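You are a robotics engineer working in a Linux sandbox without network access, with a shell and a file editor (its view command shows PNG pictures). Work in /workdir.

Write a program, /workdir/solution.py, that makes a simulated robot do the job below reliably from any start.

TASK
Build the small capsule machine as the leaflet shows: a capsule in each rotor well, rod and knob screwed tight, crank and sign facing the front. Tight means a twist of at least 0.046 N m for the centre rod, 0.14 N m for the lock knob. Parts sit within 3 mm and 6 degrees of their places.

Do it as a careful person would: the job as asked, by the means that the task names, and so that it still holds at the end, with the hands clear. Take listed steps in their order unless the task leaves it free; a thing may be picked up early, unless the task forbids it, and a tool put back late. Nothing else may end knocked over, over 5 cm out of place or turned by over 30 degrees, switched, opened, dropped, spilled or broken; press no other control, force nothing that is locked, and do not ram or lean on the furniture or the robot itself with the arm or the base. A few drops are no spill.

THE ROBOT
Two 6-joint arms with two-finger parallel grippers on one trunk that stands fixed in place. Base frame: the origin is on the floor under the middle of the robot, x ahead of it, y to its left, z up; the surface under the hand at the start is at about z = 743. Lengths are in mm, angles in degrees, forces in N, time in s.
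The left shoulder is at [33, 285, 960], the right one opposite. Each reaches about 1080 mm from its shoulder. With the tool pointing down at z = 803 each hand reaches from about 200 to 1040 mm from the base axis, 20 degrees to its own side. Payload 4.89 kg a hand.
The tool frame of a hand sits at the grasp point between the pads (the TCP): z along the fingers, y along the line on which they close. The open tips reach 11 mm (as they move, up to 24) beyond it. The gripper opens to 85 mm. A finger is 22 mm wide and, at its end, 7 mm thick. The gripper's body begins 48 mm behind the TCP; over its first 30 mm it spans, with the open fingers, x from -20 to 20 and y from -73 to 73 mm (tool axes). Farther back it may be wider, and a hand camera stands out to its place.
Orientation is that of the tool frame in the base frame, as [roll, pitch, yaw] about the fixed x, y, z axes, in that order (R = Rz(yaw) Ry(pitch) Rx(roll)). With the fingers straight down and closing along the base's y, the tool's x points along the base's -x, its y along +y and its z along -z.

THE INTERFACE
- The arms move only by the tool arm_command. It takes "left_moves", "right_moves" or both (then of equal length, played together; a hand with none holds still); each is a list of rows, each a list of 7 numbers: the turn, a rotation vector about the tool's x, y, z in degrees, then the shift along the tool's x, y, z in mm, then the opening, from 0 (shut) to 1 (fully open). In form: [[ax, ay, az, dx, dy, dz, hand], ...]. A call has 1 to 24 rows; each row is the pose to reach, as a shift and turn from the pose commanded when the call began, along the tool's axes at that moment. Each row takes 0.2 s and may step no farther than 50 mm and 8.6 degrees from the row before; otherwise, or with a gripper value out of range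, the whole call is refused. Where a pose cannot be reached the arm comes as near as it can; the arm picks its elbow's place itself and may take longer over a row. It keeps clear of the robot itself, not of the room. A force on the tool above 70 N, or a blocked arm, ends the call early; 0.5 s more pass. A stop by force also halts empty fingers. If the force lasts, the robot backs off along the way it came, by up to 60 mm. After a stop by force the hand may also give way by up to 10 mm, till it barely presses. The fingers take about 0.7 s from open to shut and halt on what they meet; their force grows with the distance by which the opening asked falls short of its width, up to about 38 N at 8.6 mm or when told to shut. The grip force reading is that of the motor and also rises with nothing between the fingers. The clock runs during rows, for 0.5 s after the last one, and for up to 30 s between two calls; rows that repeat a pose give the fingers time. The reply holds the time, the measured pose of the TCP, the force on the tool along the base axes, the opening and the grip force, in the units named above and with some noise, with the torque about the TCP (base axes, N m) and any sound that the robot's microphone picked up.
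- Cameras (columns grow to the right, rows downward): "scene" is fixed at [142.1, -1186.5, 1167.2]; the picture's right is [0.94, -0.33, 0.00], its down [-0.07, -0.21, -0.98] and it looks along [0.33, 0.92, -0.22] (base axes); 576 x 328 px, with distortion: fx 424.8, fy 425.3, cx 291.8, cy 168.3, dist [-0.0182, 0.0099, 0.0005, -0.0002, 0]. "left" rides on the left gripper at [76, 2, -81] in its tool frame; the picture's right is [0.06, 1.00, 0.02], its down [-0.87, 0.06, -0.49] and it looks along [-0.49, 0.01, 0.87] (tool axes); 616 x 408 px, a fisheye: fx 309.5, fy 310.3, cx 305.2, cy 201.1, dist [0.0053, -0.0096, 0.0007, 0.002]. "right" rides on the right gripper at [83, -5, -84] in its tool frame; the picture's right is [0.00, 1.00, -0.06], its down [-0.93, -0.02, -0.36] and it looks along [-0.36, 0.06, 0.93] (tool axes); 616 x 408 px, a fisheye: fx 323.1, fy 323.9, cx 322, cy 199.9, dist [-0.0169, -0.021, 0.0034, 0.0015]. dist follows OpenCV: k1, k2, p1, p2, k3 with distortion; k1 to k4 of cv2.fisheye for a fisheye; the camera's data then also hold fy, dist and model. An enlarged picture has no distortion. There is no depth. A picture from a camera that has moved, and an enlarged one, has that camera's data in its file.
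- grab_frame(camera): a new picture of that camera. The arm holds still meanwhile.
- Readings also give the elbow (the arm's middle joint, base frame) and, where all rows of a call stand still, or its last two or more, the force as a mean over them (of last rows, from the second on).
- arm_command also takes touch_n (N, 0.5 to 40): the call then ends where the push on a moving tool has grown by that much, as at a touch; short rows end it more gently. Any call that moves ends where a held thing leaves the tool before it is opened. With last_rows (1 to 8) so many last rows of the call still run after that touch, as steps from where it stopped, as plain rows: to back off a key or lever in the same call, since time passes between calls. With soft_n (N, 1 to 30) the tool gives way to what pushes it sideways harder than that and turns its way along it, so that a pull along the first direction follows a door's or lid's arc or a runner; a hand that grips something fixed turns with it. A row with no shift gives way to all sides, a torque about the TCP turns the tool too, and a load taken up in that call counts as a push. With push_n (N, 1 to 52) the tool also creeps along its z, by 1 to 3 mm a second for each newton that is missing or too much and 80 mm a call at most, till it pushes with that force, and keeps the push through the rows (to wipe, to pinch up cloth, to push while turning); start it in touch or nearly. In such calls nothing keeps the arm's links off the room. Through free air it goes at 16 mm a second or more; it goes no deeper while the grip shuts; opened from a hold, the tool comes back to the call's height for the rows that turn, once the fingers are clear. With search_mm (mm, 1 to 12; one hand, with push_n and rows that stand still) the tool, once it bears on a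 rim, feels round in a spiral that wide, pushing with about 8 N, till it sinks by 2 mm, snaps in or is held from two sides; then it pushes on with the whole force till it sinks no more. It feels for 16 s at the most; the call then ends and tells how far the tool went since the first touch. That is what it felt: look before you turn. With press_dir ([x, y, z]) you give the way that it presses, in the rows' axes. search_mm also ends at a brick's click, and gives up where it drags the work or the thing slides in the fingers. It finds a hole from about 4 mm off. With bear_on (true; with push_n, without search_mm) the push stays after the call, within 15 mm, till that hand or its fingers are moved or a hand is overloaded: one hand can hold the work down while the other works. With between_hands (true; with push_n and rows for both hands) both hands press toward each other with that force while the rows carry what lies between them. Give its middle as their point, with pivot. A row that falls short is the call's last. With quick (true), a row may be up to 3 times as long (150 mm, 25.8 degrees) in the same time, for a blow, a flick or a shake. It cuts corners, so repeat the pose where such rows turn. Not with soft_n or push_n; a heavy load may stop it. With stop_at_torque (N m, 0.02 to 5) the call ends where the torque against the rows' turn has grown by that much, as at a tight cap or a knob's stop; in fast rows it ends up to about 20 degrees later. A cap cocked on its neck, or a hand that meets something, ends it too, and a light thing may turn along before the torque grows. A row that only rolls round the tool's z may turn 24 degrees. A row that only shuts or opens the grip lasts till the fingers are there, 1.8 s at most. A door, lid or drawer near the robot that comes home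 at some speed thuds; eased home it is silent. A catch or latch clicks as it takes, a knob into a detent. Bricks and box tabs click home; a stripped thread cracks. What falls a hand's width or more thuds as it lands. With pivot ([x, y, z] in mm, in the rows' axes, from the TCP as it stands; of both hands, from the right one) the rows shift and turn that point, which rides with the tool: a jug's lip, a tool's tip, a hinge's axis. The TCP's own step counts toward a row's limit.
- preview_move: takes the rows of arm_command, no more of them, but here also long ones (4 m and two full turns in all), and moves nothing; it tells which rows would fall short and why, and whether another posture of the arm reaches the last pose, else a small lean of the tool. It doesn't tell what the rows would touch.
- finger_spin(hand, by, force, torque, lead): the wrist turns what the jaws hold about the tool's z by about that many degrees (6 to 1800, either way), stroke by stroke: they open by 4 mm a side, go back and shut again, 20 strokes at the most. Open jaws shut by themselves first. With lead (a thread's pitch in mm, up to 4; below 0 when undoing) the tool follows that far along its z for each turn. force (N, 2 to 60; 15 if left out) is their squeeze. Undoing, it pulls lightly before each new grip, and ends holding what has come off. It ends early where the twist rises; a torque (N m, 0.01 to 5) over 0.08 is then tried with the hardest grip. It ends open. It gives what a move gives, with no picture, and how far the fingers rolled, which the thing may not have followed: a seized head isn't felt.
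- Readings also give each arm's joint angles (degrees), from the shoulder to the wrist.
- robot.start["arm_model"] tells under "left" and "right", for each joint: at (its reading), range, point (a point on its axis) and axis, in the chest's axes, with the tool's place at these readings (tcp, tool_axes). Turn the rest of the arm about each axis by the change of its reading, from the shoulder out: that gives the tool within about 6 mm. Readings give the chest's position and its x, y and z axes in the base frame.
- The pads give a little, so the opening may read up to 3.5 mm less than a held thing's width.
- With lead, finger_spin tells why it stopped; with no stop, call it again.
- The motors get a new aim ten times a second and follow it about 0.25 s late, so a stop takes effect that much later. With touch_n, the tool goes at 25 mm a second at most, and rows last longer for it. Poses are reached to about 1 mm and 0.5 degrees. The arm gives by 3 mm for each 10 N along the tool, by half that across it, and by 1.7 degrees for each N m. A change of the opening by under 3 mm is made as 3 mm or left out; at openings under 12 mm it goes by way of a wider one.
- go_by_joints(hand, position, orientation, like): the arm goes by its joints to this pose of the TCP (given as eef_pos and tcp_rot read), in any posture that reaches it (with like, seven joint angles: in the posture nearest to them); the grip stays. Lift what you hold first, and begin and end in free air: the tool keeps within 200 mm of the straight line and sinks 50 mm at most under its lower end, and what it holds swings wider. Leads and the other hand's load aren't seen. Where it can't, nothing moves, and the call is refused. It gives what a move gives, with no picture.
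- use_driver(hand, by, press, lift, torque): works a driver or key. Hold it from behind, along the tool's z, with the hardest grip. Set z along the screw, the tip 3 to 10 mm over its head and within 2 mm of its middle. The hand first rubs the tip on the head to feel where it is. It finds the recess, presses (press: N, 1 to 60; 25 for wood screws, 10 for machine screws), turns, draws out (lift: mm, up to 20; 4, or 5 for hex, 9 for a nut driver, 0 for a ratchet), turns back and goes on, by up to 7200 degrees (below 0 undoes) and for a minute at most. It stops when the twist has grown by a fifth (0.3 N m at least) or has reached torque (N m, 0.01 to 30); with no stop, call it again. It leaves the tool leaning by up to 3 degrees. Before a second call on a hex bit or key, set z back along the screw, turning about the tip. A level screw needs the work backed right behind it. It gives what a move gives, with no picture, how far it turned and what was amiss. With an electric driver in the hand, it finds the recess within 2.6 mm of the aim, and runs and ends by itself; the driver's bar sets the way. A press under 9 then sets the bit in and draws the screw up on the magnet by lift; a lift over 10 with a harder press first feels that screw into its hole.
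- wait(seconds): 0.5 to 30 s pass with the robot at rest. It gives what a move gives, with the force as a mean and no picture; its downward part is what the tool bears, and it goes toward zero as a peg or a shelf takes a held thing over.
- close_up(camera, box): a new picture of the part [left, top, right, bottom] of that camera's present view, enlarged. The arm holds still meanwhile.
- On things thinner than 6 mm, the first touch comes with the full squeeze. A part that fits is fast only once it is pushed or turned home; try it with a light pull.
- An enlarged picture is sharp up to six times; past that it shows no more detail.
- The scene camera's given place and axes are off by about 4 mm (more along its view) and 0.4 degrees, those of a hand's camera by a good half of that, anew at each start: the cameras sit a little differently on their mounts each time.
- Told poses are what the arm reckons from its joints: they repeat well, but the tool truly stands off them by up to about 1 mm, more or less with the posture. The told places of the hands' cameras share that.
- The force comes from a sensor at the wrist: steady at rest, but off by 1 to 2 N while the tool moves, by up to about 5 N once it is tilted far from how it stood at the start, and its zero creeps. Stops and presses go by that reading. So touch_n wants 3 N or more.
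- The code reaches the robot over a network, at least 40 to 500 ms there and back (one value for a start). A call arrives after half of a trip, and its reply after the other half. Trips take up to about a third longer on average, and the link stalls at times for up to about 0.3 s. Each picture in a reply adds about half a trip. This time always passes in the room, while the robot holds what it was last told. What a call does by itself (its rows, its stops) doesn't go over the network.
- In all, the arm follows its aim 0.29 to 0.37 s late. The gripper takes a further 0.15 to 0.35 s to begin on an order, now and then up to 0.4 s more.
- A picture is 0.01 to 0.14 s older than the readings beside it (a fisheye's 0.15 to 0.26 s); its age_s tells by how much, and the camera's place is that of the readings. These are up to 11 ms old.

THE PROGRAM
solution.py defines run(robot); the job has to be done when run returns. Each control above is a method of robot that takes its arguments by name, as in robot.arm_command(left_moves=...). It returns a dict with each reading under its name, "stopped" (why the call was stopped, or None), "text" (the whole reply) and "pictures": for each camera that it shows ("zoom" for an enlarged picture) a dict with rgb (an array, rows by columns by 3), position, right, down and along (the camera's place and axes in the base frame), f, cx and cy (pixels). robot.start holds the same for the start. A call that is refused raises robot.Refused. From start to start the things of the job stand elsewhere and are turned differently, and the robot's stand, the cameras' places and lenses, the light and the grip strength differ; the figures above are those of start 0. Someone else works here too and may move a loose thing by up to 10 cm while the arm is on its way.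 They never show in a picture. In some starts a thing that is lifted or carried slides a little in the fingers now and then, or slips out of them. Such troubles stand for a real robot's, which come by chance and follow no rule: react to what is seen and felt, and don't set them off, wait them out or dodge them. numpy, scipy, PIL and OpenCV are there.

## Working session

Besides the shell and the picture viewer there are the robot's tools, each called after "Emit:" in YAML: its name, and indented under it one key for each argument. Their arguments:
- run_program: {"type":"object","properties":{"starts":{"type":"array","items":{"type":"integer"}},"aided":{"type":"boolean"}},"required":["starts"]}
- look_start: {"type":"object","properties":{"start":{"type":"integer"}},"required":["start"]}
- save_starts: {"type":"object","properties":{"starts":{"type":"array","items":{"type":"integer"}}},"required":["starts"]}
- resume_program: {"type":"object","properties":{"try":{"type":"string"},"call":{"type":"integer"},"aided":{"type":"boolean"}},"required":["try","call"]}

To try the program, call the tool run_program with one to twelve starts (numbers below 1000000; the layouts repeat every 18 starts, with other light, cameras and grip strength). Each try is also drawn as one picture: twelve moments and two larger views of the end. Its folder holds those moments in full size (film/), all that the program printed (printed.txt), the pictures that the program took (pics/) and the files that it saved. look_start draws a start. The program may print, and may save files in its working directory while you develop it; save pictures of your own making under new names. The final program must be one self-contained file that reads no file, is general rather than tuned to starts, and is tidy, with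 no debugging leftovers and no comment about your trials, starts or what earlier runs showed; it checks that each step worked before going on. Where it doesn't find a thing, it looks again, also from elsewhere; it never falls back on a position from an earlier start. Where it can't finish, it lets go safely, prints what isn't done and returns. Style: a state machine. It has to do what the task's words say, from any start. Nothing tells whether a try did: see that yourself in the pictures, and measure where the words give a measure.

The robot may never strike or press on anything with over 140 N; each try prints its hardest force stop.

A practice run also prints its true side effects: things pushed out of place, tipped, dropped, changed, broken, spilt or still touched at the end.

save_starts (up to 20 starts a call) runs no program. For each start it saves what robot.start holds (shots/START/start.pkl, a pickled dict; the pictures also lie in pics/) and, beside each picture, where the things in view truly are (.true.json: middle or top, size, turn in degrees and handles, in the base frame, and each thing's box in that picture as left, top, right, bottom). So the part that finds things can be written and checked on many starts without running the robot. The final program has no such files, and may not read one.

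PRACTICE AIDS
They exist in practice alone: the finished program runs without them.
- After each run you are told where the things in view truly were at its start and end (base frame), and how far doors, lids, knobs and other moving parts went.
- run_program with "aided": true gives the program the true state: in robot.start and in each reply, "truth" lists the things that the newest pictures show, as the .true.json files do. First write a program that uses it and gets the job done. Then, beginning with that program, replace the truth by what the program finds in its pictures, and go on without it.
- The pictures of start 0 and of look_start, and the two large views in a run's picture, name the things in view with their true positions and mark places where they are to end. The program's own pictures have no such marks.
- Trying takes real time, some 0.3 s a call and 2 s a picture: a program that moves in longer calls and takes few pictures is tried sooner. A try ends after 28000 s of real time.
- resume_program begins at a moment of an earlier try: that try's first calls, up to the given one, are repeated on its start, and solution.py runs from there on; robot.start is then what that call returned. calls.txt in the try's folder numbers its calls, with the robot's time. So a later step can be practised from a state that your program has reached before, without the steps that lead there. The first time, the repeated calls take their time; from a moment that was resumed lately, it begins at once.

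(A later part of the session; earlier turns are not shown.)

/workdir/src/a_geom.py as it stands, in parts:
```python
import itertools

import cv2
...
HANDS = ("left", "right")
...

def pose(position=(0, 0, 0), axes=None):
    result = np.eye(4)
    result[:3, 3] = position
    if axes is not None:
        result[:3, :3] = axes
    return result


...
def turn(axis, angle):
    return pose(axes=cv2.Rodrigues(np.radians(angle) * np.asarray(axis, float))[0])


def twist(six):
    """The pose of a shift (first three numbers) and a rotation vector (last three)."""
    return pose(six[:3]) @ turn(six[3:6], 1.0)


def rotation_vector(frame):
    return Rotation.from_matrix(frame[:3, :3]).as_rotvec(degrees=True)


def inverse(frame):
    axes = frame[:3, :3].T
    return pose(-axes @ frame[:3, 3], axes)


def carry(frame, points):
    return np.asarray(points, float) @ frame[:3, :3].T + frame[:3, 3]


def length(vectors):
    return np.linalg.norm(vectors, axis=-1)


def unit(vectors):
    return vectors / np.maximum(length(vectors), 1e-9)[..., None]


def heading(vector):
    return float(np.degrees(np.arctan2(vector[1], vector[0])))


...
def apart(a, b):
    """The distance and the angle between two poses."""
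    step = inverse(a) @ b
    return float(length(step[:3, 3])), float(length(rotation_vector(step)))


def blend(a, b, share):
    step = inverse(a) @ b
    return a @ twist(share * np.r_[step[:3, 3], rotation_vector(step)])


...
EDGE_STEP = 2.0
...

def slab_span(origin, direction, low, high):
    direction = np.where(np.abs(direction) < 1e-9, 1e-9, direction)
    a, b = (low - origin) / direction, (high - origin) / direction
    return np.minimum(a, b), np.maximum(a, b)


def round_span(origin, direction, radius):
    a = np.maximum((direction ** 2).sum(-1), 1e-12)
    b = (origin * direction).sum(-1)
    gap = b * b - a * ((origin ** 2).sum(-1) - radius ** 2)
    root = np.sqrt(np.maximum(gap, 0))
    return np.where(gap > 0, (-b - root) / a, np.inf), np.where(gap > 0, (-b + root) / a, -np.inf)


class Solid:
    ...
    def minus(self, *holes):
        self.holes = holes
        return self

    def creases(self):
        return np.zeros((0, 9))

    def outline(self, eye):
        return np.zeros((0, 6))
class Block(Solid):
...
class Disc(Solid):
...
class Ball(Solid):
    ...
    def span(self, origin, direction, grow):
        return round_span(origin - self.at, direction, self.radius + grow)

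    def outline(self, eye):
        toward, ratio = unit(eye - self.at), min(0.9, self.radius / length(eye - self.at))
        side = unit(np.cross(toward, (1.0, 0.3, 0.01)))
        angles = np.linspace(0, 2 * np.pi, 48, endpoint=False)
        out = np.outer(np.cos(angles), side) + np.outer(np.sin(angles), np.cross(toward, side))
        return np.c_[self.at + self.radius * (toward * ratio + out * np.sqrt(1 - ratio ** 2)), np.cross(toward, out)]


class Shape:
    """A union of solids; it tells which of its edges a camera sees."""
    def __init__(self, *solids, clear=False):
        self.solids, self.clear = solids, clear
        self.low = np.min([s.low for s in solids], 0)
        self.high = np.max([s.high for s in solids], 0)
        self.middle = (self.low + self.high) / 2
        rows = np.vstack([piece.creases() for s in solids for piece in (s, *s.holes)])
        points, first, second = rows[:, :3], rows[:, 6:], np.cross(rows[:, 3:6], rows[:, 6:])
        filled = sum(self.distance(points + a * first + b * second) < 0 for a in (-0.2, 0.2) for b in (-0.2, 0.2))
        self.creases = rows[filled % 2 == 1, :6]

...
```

```bash
cd /workdir/src && python3 - <<'E'
s=open('a_geom.py').read()
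s=s.replace("import itertools\n","import enum\nimport functools\nimport itertools\nfrom dataclasses import dataclass, field, replace\n")
s=s.replace('''    def creases(self):
        rows = []
        for axis, u, v''','''    def skin(self, step):
        ticks = [np.linspace(a, b, 2 + int((b - a) / step)) for a, b in zip(self.low, self.high)]
        points = np.stack(np.meshgrid(*ticks), -1).reshape(-1, 3)
        return points[self.distance(points) > -0.01]

    def creases(self):
        rows = []
        for axis, u, v''')
s=s.replace('''    def creases(self):
        angles = np.linspace(0, 2 * np.pi, max(24, int(2 * np.pi * self.radius / EDGE_STEP)), endpoint=False)
        out = np.outer(np.cos(angles), np.roll(self.axis, 1)) + np.outer(np.sin(angles), np.roll(self.axis, 2))
''','''    def spokes(self, count):
        return ring(int(count), np.roll(self.axis, 1), np.roll(self.axis, 2))

    def skin(self, step):
        rings = [(self.radius, h) for h in np.linspace(*self.ends, 2 + int(np.ptp(self.ends) / step))]
        rings += itertools.product(np.arange(step / 2, self.radius, step), self.ends)
        return np.vstack([self.at + self.axis * h + r * self.spokes(4 + 6 * r / step) for r, h in rings])

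    def creases(self):
        out = self.spokes(max(24, 2 * np.pi * self.radius / EDGE_STEP))
''')
s=s.replace('''        angles = np.linspace(0, 2 * np.pi, 48, endpoint=False)
        out = np.outer(np.cos(angles), side) + np.outer(np.sin(angles), np.cross(toward, side))
''','''        out = ring(48, side, np.cross(toward, side))
''')
s=s.replace('''        return round_span(origin - self.at, direction, self.radius + grow)
''','''        return round_span(origin - self.at, direction, self.radius + grow)

    def skin(self, step):
        return self.at + self.radius * unit(Block(*[1.5 * self.radius] * 3).skin(step))
''')
s=s.replace('''def slab_span(''','''def ring(count, first=X, second=Y):
    angles = np.linspace(0, 2 * np.pi, count, endpoint=False)
    return np.outer(np.cos(angles), first) + np.outer(np.sin(angles), second)


def slab_span(''')
s=s.replace('''        rows = np.vstack([piece.creases() for s in solids for piece in (s, *s.holes)])
''','''        self.radius = length(self.high - self.low) / 2

    @functools.cached_property
    def skin(self):
        step = 6.0 if self.radius < 200 else 15.0
        points = np.vstack([piece.skin(step) for s in self.solids for piece in (s, *s.holes)])
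        near = [self.distance(points + offset) < 0 for offset in itertools.product((-0.3, 0.3), repeat=3)]
        return points[np.any(near, 0) & ~np.all(near, 0)]

    @functools.cached_property
    def creases(self):
        rows = np.vstack([piece.creases() for s in self.solids for piece in (s, *s.holes)])
''').replace("        self.creases = rows[filled % 2 == 1, :6]","        return rows[filled % 2 == 1, :6]")
s+='''

@dataclass(eq=False)
class Body:
    """A shape at a pose and a size in the base frame."""

    shape: Shape
    pose: np.ndarray
    scale: float = 1.0
    name: str = ""

    def moved(self, new_pose):
        return replace(self, pose=new_pose)

    def world(self, points):
        return carry(self.pose, np.asarray(points) * self.scale)

    def local(self, points):
        return carry(inverse(self.pose), points) / self.scale

    @property
    def middle(self):
        return self.world(self.shape.middle)

    @property
    def radius(self):
        return self.shape.radius * self.scale

    @property
    def skin(self):
        return self.world(self.shape.skin)

    def distance(self, points, limit=60.0):
        """The least distance to any of the points, up to the limit."""
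        points = self.local(points)
        points = points[((points > self.shape.low - limit) & (points < self.shape.high + limit)).all(1)]
        return min(limit, self.shape.distance(points).min() * self.scale) if len(points) else limit

    def hides(self, points, eye):
        return self.shape.hides(self.local(points), self.local(eye))
'''
open('a_geom.py','w').write(s)
E
cat > b_parts.py <<'E'


# ---------------------------------------------------------------- the kit
# Sizes are nominal: the kit's common scale is measured. In every part's frame z is up and -y is the front.

@dataclass(frozen=True, eq=False)
class Grasp:
    """The pose of the finger tips in a part's frame, the width between the pads and a cost."""

    tips: np.ndarray
    width: float
    cost: float


def pinches(centre, closing, width, depth, leans, turns=(0,), cost=0.0):
    """Grasps about one pinch point, leaning about the closing line and repeated round the part's z."""
    grasps = []
    for lean, sign, angle in itertools.product(leans, (1, -1), turns):
        along, across = turn(closing, lean)[:3, :3] @ -Z, sign * closing
        tips = pose(np.array(centre) + along * depth, np.c_[np.cross(across, along), across, along])
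        grasps.append(Grasp(turn(Z, angle) @ tips, width, cost + abs(lean) / 10))
    return grasps


ROUND = range(0, 180, 30)
SQUARE = (0, 90, 180, 270)
DECK = 85.0
WELLS = 31.0 * ring(4)


def bored(diameter, ends, bore):
    return Disc(diameter, ends).minus(Disc(bore, ends))


SHAPES = {
    "housing": Shape(
        Block(116, 116, (DECK, 91)).minus(Block(107.1, 107.1, (DECK, 91))),
        Block(115, 115, (3, DECK)).minus(Block(58.4, (-57.5, -6), (6, 33))),
        Block(14, 14, (DECK, 101.2)), Disc(5.8, (101.2, 112)), Block(66, (-65.6, -57.5), (33, 36)),
        *[Block((28.8 * side, 33 * side), (-65.6, -57.5), (36, 78.5)) for side in (-1, 1)],
        *[Block((23 * side, 28.8 * side), (-65.6, -62.8), (36, 78.5)) for side in (-1, 1)]),
    "plate": Shape(Block(56, (-4, 0), (1.5, 52)), Disc(36, (-8, -4), (0, 0, 30), axis=1),
                   Block(32, (-21.5, -8), (26, 34))),
    "scoop": Shape(Block(56, 68, (0, 24)).minus(Block(50, 62, (3, 24)))),
    "rotor": Shape(Disc(98, (0, 12)).minus(Block(14.6, 14.6, (0, 12)), *[Disc(29.8, (0, 12), at) for at in WELLS]),
                   Disc(26, (12, 30)).minus(Block(14.6, 14.6, (12, 30)))),
    "rod": Shape(Disc(12, (0, 80.7)), Disc(6, (80.7, 92.7))),
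    "capsule": Shape(Ball(28, (0, 0, 14))),
    "guard": Shape(bored(47.7, (0, 4), 13), bored(21.9, (4, 20), 13)),
    "hopper": Shape(Block(106.1, 106.1, (0, 85.2)).minus(Block(100.1, 100.1, (0, 85.2))), clear=True),
    "cover": Shape(Block(112.2, 112.2, (6, 10)).minus(Disc(13, (6, 10))), bored(26, (10, 22), 13),
                   Block(99, 99, (0, 6)).minus(Block(93, 93, (0, 6))),
                   Block(68.2, (36.5, 47.5), (10, 20)).minus(Block(60.8, (40.1, 43.9), (10, 20)))),
    "knob": Shape(Disc(29, (0, 18.5))),
    "sign": Shape(Block(60, 3.1, (0, 50))),
    "sign holder": Shape(Block(170, 60, (0, 16)).minus(Block((9, 71), 4.5, (4, 16)), Block((-71, -9), 4.5, (4, 16)))),
    "capsule holder": Shape(Block(205, 50, (0, 16))),
    "leaflet": Shape(Block(430, 4, (0, 305))),
}

GRASPS = {
    "housing": pinches((0, 0, 95), X, 14, 6, (0,), (0, 90)),
    "plate": pinches((0, -4, 43), Y, 8, 6, (0,)) + pinches((0, -2, 44), X, 56, 7, (0, -15, -30), cost=2),
    "scoop": pinches((0, -25, 16), X, 56, 6, (20, 30), (0, 180)),
    "rotor": pinches((0, 0, 23), X, 26, 8, (0,), ROUND),
    "rod": pinches((0, 0, 64), X, 12, 12, (0,), ROUND),
    "capsule": pinches((0, 0, 14), X, 28, 4.5, (0,), range(0, 180, 15)),
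    "guard": pinches((0, 0, 15), X, 22, 6, (0,), ROUND),
    "hopper": pinches((0, 51.55, 73), Y, 3, 13, (0,), SQUARE),
    "cover": pinches((0, 0, 17), X, 26, 5, (0,), ROUND),
    "knob": pinches((0, 0, 11), X, 29.5, 7, (0,), ROUND),
    "sign": pinches((0, 0, 42), Y, 3, 9, (0,)),
}


@dataclass(frozen=True)
class Step:
    """One part of the leaflet: its seat on the part under it, and its way there (offsets from the seat)."""

    part: str
    base: str
    seats: tuple
    turns: tuple
    way: tuple
    spare: float = 0.0  # how far short of the way's end the fingers may let go
    torque: float = 0.0  # the twist with which it is screwed tight, N m


ANY_TURN = tuple(range(0, 360, 15))
STEPS = (
    Step("plate", "housing", ((0, -58.3, 36),), (0,), ((0, -1.5, 65), (0, -1.5, 47), (0, 0, 44), (0, 0, 20)), spare=8),
    Step("scoop", "housing", ((0, -40.5, 6),), (0, 180), ((0, -66, 1.3), (0, -56, 1.3), (0, -8, 1.3)), spare=10),
    Step("rotor", "housing", ((0, 0, DECK),), SQUARE, ((0, 0, 38), (0, 0, 22), (0, 0, 0))),
    Step("rod", "housing", ((0, 0, 103),), ANY_TURN, ((0, 0, 22), (0, 0, 15), (0, 0, 5)), torque=0.075),
    *[Step("capsule", "rotor", tuple(WELLS), ANY_TURN, ((0, 0, 40), (0, 0, 20), (0, 0, 4)), spare=2)] * 4,
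    Step("guard", "rod", ((0, 0, 12),), ANY_TURN, ((0, 0, 92), (0, 0, 85), (0, 0, 3)), spare=6),
    Step("hopper", "housing", ((0, 0, DECK),), SQUARE, ((0, 0, 125), (0, 0, 16), (0, 0, 9), (0, 0, 0))),
    Step("cover", "hopper", ((0, 0, 79.2),), (0,), ((0, 0, 42), (0, 0, 30), (0, 0, 0))),
    Step("knob", "rod", ((0, 0, 83.2),), ANY_TURN, ((0, 0, 21), (0, 0, 14), (0, 0, 5)), torque=0.2),
    Step("sign", "cover", ((0, 42, 10),), (0,), ((0, 0, 22), (0, 0, 13), (0, 0, 0))),
)
E
cat > c_arm.py <<'E'


# ---------------------------------------------------------------- the arms

FULL_WIDTH = 85.0
ROLL_LIMIT = 166.0
POINTING_DOWN = turn(Y, 180)


def tip_reach(width):
    """How far the finger tips stand beyond the TCP at an opening."""
    return min(23.8, np.sqrt(57.0 ** 2 - (width / 2 - 5) ** 2) - 32.0)


@functools.lru_cache(maxsize=None)
def hand_shape(width, lens):
    """The gripper with its camera and brackets, in the tool frame."""
    half, tip, (x, y, z) = width / 2, tip_reach(width), lens
    solids = [Block(40, 140, (-95, -48)), Disc(76, (-200, -95)), Block((-58, -30), 40, (-120, -82)),
              Block((x - 14, x + 25), (y - 20, y + 20), (z - 35, z - 1)), Block((36, x), 16, (-125, z - 12))]
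    for side in (-1, 1):
        for across, inner, outer, back, front in ((22, half, half + 8, 38, 0), (16, half + 8, half + 14, 38, 5),
                                                  (36, half, half + 34, 58, 38),
                                                  (38, min(half, 9), half / 2 + 54, 76, 58)):
            solids.append(Block(across, (side * inner, side * outer), (tip - back, tip - front)))
    return Shape(*solids)


def beads(a, b, radius):
    count = 2 + int(length(b - a) / 35)
    return np.c_[np.linspace(a, b, count), np.full(count, radius)]


class Hand:
    """One arm: its readings, the pose it was last sent to, its reach and the room it takes up."""

    def __init__(self, name, start, picture):
        self.name, self.load, self.hold = name, None, np.eye(4)
        self.read(start)
        self.rest()
        self.opening = self.width
        self.lens = picture
        self.told_mount = inverse(self.pose) @ camera_pose(picture)
        self.mount_error = np.eye(4)

        model, chest = start["arm_model"][name], pose(start["chest position"], np.array(start["chest axes"]).T)
        points, axes = carry(chest, model["point"]), np.array(model["axis"]) @ chest[:3, :3].T
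        tool = chest @ pose(model["tcp"], np.array(model["tool_axes"]).T)
        self.base = points[0]
        self.hand_length = (tool[:3, 3] - points[5]) @ tool[:3, 2]
        wrist = tool[:3, 3] - self.hand_length * tool[:3, 2]
        self.offset = (wrist - self.base) @ axes[1]
        self.upper, self.fore, self.neck = (length(np.cross(b - a, axes[1])) for a, b in
                                            ((points[1], points[3]), (points[3], points[4]), (points[4], wrist)))

    def read(self, reply):
        axes = Rotation.from_euler("xyz", reply[self.name + "_tcp_rot"], degrees=True).as_matrix()
        self.pose = pose(reply[self.name + "_eef_pos"], axes)
        self.width = float(np.clip(reply[self.name + "_gripper_width"], 0, FULL_WIDTH))
        self.force = np.array(reply[self.name + "_ft_force"])
        if self.load is not None:
            self.load.pose = self.pose @ self.hold

    def rest(self):
        """The robot has chosen the commanded pose itself: it is about where the tool stands."""
        self.aim, self.arrivals = self.pose, 1

    def arrive(self, goal):
        """The joints stop a little off their aim, now this way and now that: the mean tells the aim."""
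        self.arrivals = 1 if apart(goal, self.pose)[0] > 1.5 else min(self.arrivals + 1, 6)
        self.aim = blend(goal, self.pose, 1 / self.arrivals) if length(self.force) < 8 else goal

    @property
    def mount(self):
        return self.told_mount @ self.mount_error

    def body(self, tool=None, width=None):
        shape = hand_shape(round(self.width if width is None else width), tuple(np.round(self.told_mount[:3, 3])))
        return Body(shape, self.pose if tool is None else tool)

    def wrist_axes(self, tool):
        """The wrist's centre, the normal of the arm's plane and the way from the forearm's end to the wrist."""
        wrist = tool[:3, 3] - self.hand_length * tool[:3, 2]
        out = wrist - self.base
        angle = np.arctan2(out[1], out[0]) - np.arcsin(np.clip(self.offset / length(out[:2]), -1, 1))
        normal = np.array([-np.sin(angle), np.cos(angle), 0.0])
        return wrist, normal, unit(np.cross(tool[:3, 2], normal))

    def roll(self, tool):
        """The last joint's angle: zero with the camera under the forearm."""
        back = -self.wrist_axes(tool)[2]
        return -heading((back @ tool[:3, 0], back @ tool[:3, 1]))

    def rolled(self, tool, roll):
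        return tool @ turn(Z, roll - self.roll(tool))

    def stretch(self, tool):
        wrist, _, neck = self.wrist_axes(tool)
        return length(wrist - self.neck * neck - self.base) / (self.upper + self.fore)

    def reaches(self, tool, reserve=0.0):
        wrist, normal, _ = self.wrist_axes(tool)
        return (0.27 < self.stretch(tool) < 0.985 - 0.001 * reserve and length((wrist - self.base)[:2]) > 240
                and abs(tool[:3, 2] @ normal) < 0.9 and abs(self.roll(tool)) < ROLL_LIMIT - reserve)

    def links(self, tool=None):
        """Balls (x, y, z, radius) that cover the upper arm, the forearm and the wrist."""
        tool = self.pose if tool is None else tool
        wrist, normal, neck = self.wrist_axes(tool)
        knuckle, side = wrist - self.neck * neck, self.offset * normal
        end = knuckle - side
        span, along = length(end - self.base), unit(end - self.base)
        reach = (span ** 2 + self.upper ** 2 - self.fore ** 2) / (2 * span)
        elbow = self.base + along * reach + np.cross(along, normal) * np.sqrt(max(self.upper ** 2 - reach ** 2, 0))
        return (beads(self.base + side, elbow + side, 68), beads(elbow, end, 52),
                np.vstack([beads(end - 0.1 * side, knuckle, 50), beads(knuckle - 15 * neck, wrist, 48),
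                           beads(wrist - 20 * tool[:3, 2], wrist + 50 * tool[:3, 2], 46)]))

    def looking(self, target, distance, azimuth, dip):
        """The tool pose at which the camera looks at the target along an azimuth, dipping below the level."""
        slant = np.degrees(np.arctan2(-self.mount[0, 2], self.mount[2, 2]))
        tool = turn(Z, azimuth) @ turn(Y, dip + slant - 90) @ POINTING_DOWN
        camera = tool @ self.mount
        return pose(target - distance * camera[:3, 2] - camera[:3, 3]) @ tool

    def path(self, start, goal, step=45.0, turn_step=8.0):
        """Poses along a straight line, rolling the way round that the last joint allows."""
        tilt = np.cross(start[:3, 2], goal[:3, 2])
        angle = np.degrees(np.arctan2(length(tilt), start[:3, 2] @ goal[:3, 2]))
        rolls = self.roll(start), self.roll(goal)
        count = 1
        while True:
            poses = [self.rolled(pose(start[:3, 3] + share * (goal[:3, 3] - start[:3, 3]),
                                      (turn(unit(tilt), share * angle) @ start)[:3, :3]),
                                 rolls[0] + share * (rolls[1] - rolls[0]))
                     for share in np.arange(1, count + 1) / count]
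            worst = np.max([apart(a, b) for a, b in zip([start] + poses, poses)] / np.array([step, turn_step]))
            worst = max(worst, abs(rolls[1] - rolls[0]) / count / 90)
            if worst <= 1 or count > 200:
                return poses
            count = int(np.ceil(count * worst))


class Trouble(Exception):
    """A step cannot go on as planned."""


class Rig:
    """The robot's controls, in terms of poses in the base frame."""

    def __init__(self, robot):
        self.robot = robot
        self.hands = [Hand(name, robot.start, robot.start["pictures"][name]) for name in HANDS]

    def other(self, hand):
        return self.hands[hand is self.hands[0]]

    def call(self, control, **arguments):
        try:
            reply = getattr(self.robot, control)(**arguments)
        except self.robot.Refused as refusal:
            raise Trouble(f"{control} was refused: {refusal}") from refusal
        for hand in self.hands:
            if hand.name + "_eef_pos" in reply:
                hand.read(reply)
        return reply

    def follow(self, hand, poses, **options):
        """Play the poses as rows; the result is why the robot stopped early, or None."""
        for first in range(0, len(poses), 24):
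            steps = [inverse(hand.aim) @ goal for goal in poses[first:first + 24]]
            rows = [[*map(float, (*rotation_vector(s), *s[:3, 3], hand.opening / FULL_WIDTH))] for s in steps]
            reply = self.call("arm_command", **{hand.name + "_moves": rows}, **options)
            if reply["stopped"] or "push_n" in options:
                hand.rest()
                return reply["stopped"]
            hand.aim = hand.aim @ steps[-1]
        hand.arrive(poses[-1])
        return None

    def slide(self, hand, *goals, step=40.0, settle=2, **options):
        starts = (hand.aim, *goals)
        poses = [p for a, b in zip(starts, goals) for p in hand.path(a, b, step)]
        return self.follow(hand, poses + [goals[-1]] * settle, **options)

    def feel(self, hand, *goals, step=4.0, force=4.0):
        """Move slowly, and stop at a touch."""
        return self.slide(hand, *goals, step=step, settle=1, touch_n=force)

    def set_jaws(self, hand, width):
        hand.opening = float(np.clip(width, 0, FULL_WIDTH))
        self.follow(hand, [hand.aim])

    def frame(self, hand):
        picture = self.call("grab_frame", camera=hand.name)["pictures"][hand.name]
        return View(picture, hand, self.hands)

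    def close_up(self, hand, centre, radius):
        """An enlarged picture of a ball of space."""
        whole = Lens(hand.lens)
        local = carry(inverse(hand.pose @ hand.mount), centre)
        half = float(np.clip(whole.f[0] * np.arctan2(radius, length(local)), whole.size[0] / 12, 200))
        u, v = np.clip(whole.pixels(local), half, whole.size - half)
        box = [int(u - half), int(v - half), int(u + half), int(v + half)]
        return View(self.call("close_up", camera=hand.name, box=box)["pictures"]["zoom"], hand, self.hands)
E
cat > d_vision.py <<'E'


# ---------------------------------------------------------------- pictures

def camera_pose(picture):
    axes = np.array([picture["right"], picture["down"], picture["along"]], float).T
    return pose(picture["position"], Rotation.from_matrix(axes).as_matrix())


class Lens:
    def __init__(self, picture):
        self.f = np.array([picture["f"], picture.get("fy", picture["f"])])
        self.centre = np.array([picture["cx"], picture["cy"]])
        self.size = np.array(picture["rgb"].shape[1::-1])
        self.fisheye = picture["dist"] if picture.get("model") == "fisheye" else None

    def pixels(self, local):
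        if self.fisheye is None:
            return self.centre + self.f * local[..., :2] / np.maximum(local[..., 2:], 1.0)
        off = np.maximum(np.hypot(local[..., 0], local[..., 1]), 1e-9)
        angle = np.arctan2(off, local[..., 2])
        bent = angle * np.polyval([*self.fisheye[::-1], 1.0], angle ** 2)
        return self.centre + self.f * local[..., :2] * (bent / off)[..., None]


EDGE_BINS = 12


class View:
    """A picture from a hand's camera, with the grippers as they stood."""

    def __init__(self, picture, hand, hands):
        self.rgb, self.lens, self.told, self.hand = picture["rgb"], Lens(picture), camera_pose(picture), hand
        self.tool, self.width = hand.pose, hand.width
        fingers = Shape(*hand.body().shape.solids[5:])
        self.screens = [Body(fingers, hand.pose)] + [h.body() for h in hands if h is not hand]
        self.edge_maps = {}

    @property
    def pose(self):
        return self.told @ self.hand.mount_error

    @property
    def eye(self):
        return self.pose[:3, 3]

    def pixels(self, points):
        return self.lens.pixels(carry(inverse(self.pose), points))

    def grain(self, point):
        """Millimetres to a pixel at a point."""
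        return length(point - self.eye) / self.lens.f[0]

    def shows(self, points, screens=()):
        pixels = self.pixels(points)
        shown = ((pixels > 3) & (pixels < self.lens.size - 4)).all(-1)
        for screen in (*self.screens, *screens):
            if shown.any():
                shown[shown] = ~screen.hides(points[shown], self.eye)
        return shown

    def edges(self, body, screens=()):
        """The body's edge points that show, with their tangents, in the body's frame."""
        rows = body.shape.edges(body.local(self.eye))
        return rows[self.shows(body.world(rows[:, :3]), [s for s in screens if s is not body])]

    def normals(self, points, tangents):
        along = self.pixels(points + 0.1 * tangents) - self.pixels(points)
        return unit(np.c_[-along[:, 1], along[:, 0]])

    @functools.cached_property
    def tones(self):
        """The picture on a scale on which an edge is about as strong in shade as in light."""
        return 100 * np.log(self.rgb.astype(np.float32) + 25)

    @functools.cached_property
    def smooth(self):
        return cv2.GaussianBlur(self.tones, (0, 0), 0.9)

    @functools.cached_property
    def noise(self):
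        blurred = cv2.blur(self.smooth, (1, 5))
        return max(0.3, float(np.median(length(blurred[:, 1:] - blurred[:, :-1]))))

    def nearest_edges(self, pixels, normals, reach):
        """Across each point, the offset in pixels to the likeliest edge, and how clear that edge is."""
        offsets = np.arange(-reach - 1, reach + 1.01, 0.5)
        profile = 0
        for aside in range(-2, 3):
            at = (pixels + aside * normals[:, ::-1] * (1, -1))[:, None] + offsets[:, None] * normals[:, None]
            profile = profile + cv2.remap(self.smooth, at.astype(np.float32), None, cv2.INTER_LINEAR,
                                          borderMode=cv2.BORDER_REPLICATE) / 5
        slope = length(profile[:, 2:] - profile[:, :-2]) / self.noise
        before, here, after, offsets = slope[:, :-2], slope[:, 1:-1], slope[:, 2:], offsets[2:-2]
        merit = ((here >= before) & (here > after)) * here / (here + 10) * np.exp(-(offsets / reach) ** 2)
        best = np.arange(len(pixels)), merit.argmax(1)
        between = 0.5 * (before[best] - after[best]) / np.minimum(before[best] - 2 * here[best] + after[best], -1e-6)
        clarity = np.clip((here[best] - 2) / 3, 0, 1) * (merit[best] > 0)
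        return offsets[best[1]] + 0.5 * np.clip(between, -0.5, 0.5), clarity

    def edge_map(self, shrink, spread):
        """For each direction, how well each pixel of the shrunken picture suits an edge across it."""
        if (shrink, spread) not in self.edge_maps:
            small = cv2.resize(self.tones, None, fx=1 / shrink, fy=1 / shrink, interpolation=cv2.INTER_AREA)
            small = cv2.GaussianBlur(small, (0, 0), 0.6)
            du, dv = (cv2.Scharr(small, cv2.CV_32F, *order) / 32 for order in ((1, 0), (0, 1)))
            uu, vv, uv = (du * du).sum(-1), (dv * dv).sum(-1), (du * dv).sum(-1)
            direction, power = 0.5 * np.arctan2(2 * uv, uu - vv), uu + vv
            strength = power / (power + max(6.0, 5 * np.median(power)))
            maps = [strength * np.cos(direction - np.float32(np.pi * i / EDGE_BINS)) ** 12 for i in range(EDGE_BINS)]
            if spread:
                patch = cv2.getStructuringElement(cv2.MORPH_ELLIPSE, (2 * spread + 1,) * 2)
                maps = [cv2.dilate(m, patch) for m in maps]
            maps = np.array([cv2.GaussianBlur(m, (0, 0), 0.7 + 0.3 * spread) for m in maps])
            self.edge_maps[shrink, spread] = maps - 0.6 * maps.mean(0)
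        return self.edge_maps[shrink, spread]


def lookup(image, pixels, *layer):
    rows, columns = image.shape[-2:]
    u, v = np.moveaxis(np.rint(pixels).astype(int), -1, 0)
    return image[(*layer, np.clip(v, 0, rows - 1), np.clip(u, 0, columns - 1))]


def thinned(rows, count):
    return rows[np.linspace(0, len(rows) - 1, min(count, len(rows))).astype(int)]


def edge_support(views, body, offsets, tolerance, screens=()):
    """How well the pictures bear out the body's edges at each of the offsets, within a tolerance in mm."""
    total, weight = np.zeros(len(offsets)), 0.2
    for view in views:
        rows = view.edges(body, screens)
        if len(rows) < 12:
            continue
        slack = tolerance / view.grain(body.middle)
        shrink = int(np.clip(slack / 1.5, 1, 4))
        share, rows = min(1.0, len(rows) / (2 * body.radius)), thinned(rows, 90)
        points = body.world(rows[:, :3])
        normals = view.normals(points, rows[:, 3:] @ body.pose[:3, :3].T)
        bins = np.rint(np.arctan2(normals[:, 1], normals[:, 0]) / np.pi * EDGE_BINS).astype(int) % EDGE_BINS
        pixels = (view.pixels(points + offsets[:, None]) + 0.5) / shrink - 0.5
        total += share * lookup(view.edge_map(shrink, int(np.clip(slack / shrink - 0.5, 0, 3))), pixels, bins).mean(1)
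        weight += share
    return total / weight


def grid(reach, step, first=X, second=Y):
    ticks = np.arange(-round(reach / step), round(reach / step) + 1) * step
    return np.array([a * first + b * second for a in ticks for b in ticks if np.hypot(a, b) <= reach + 0.1])


def about(point, rotation):
    return pose(point) @ rotation @ pose(-point)


def best_match(views, body, poses, offsets, tolerance, screens=()):
    """The best of the poses, each tried at all offsets, and its support."""
    screens = [s for s in screens if s is not body]
    scores = np.array([edge_support(views, body.moved(p), offsets, tolerance, screens) for p in poses])
    i, j = np.unravel_index(scores.argmax(), scores.shape)
    return pose(offsets[j]) @ poses[i], float(scores[i, j])


# ---------------------------------------------------------------- fitting shapes to pictures

class Freedom:
    """A small unknown motion that some bodies and views share.

    The spread is that of three shifts, three turns and the scale; each member has a frame in which they count.
    """

    def __init__(self, frames, spread):
        self.frames = frames
        self.spread = np.maximum(np.r_[spread, np.zeros(7 - len(spread))], 1e-7)
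        self.value = np.zeros(7)

    def motion(self, member):
        return self.frames[member] @ twist(self.value) @ inverse(self.frames[member])


def free(body, spread, riders=()):
    return Freedom(dict.fromkeys((body, *riders), pose(body.middle)), spread)


def fit(views, bodies, freedoms, screens=(), reaches=(2.5, 1.6, 1.0, 0.6, 0.5)):
    """Move the bodies till their edges lie on those in the pictures; gives each one's share of edges found."""
    start = {member: member.pose for member in (*views, *bodies)}
    scales = {body: body.scale for body in bodies}
    prior = np.concatenate([f.spread for f in freedoms]) ** -2.0

    def placed(member):
        motions = [f.motion(member) for f in freedoms if member in f.frames]
        return functools.reduce(np.matmul, [*motions, start[member]])

    def measure(view, body, rows, reach):
        to_camera, points = inverse(placed(view)), body.world(rows[:, :3])
        pixels = view.lens.pixels(carry(to_camera, points))
        normals = view.normals(points, rows[:, 3:] @ body.pose[:3, :3].T)
        grain = view.grain(body.middle)
        window = max(2.0, reach / grain)
        offsets, clarity = view.nearest_edges(pixels, normals, window)
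        gain = np.stack([((view.lens.pixels(carry(to_camera, points + 0.01 * axis)) - pixels) * normals).sum(1)
                         for axis in (X, Y, Z)], 1) / 0.01
        jacobian = np.zeros((len(points), len(freedoms), 7))
        for (i, freedom), (member, sign) in itertools.product(enumerate(freedoms), ((body, 1), (view, -1))):
            if member in freedom.frames:
                axes, lever = freedom.frames[member][:3, :3], points - freedom.frames[member][:3, 3]
                growth = (gain * (points - body.pose[:3, 3])).sum(1) * (member is body)
                jacobian[:, i] += sign * np.c_[gain @ axes, np.radians(np.cross(lever, gain) @ axes), growth]
        error = np.hypot(0.7, 0.25 / grain)
        return np.c_[offsets / error, clarity, np.full(len(points), 0.3 * window / error),
                     np.full(len(points), bodies.index(body)), jacobian.reshape(len(points), -1) / error]

    for round_, reach in enumerate(reaches):
        if round_ in (0, 2):
            shown = [(view, body, view.edges(body, (*bodies, *screens))) for view in views for body in bodies]
        table = [measure(view, body, rows, reach) for view, body, rows in shown if len(rows)]
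        if not table:
            return dict.fromkeys(bodies, 0.0)
        table = np.vstack(table)
        (offsets, clarity, softness, owner), jacobian = table[:, :4].T, table[:, 4:]
        values = np.concatenate([f.value for f in freedoms])
        change = np.zeros(len(values))
        for _ in range(8):
            weights = clarity / (1 + ((offsets - jacobian @ change) / softness) ** 2) ** 2
            change = np.linalg.solve(jacobian.T @ (jacobian * weights[:, None]) + np.diag(prior),
                                     jacobian.T @ (weights * offsets) - prior * values)
        for freedom, value in zip(freedoms, (values + change).reshape(-1, 7)):
            freedom.value = value
        for body in bodies:
            body.pose = placed(body)
            body.scale = scales[body] * (1 + sum(f.value[6] for f in freedoms if body in f.frames))
    found = (clarity > 0.3) & (np.abs(offsets - jacobian @ change) < 1.7 * softness)
    return {body: found[owner == i].sum() / max(20, (owner == i).sum()) for i, body in enumerate(bodies)}
E
```

```text
(no output)
```

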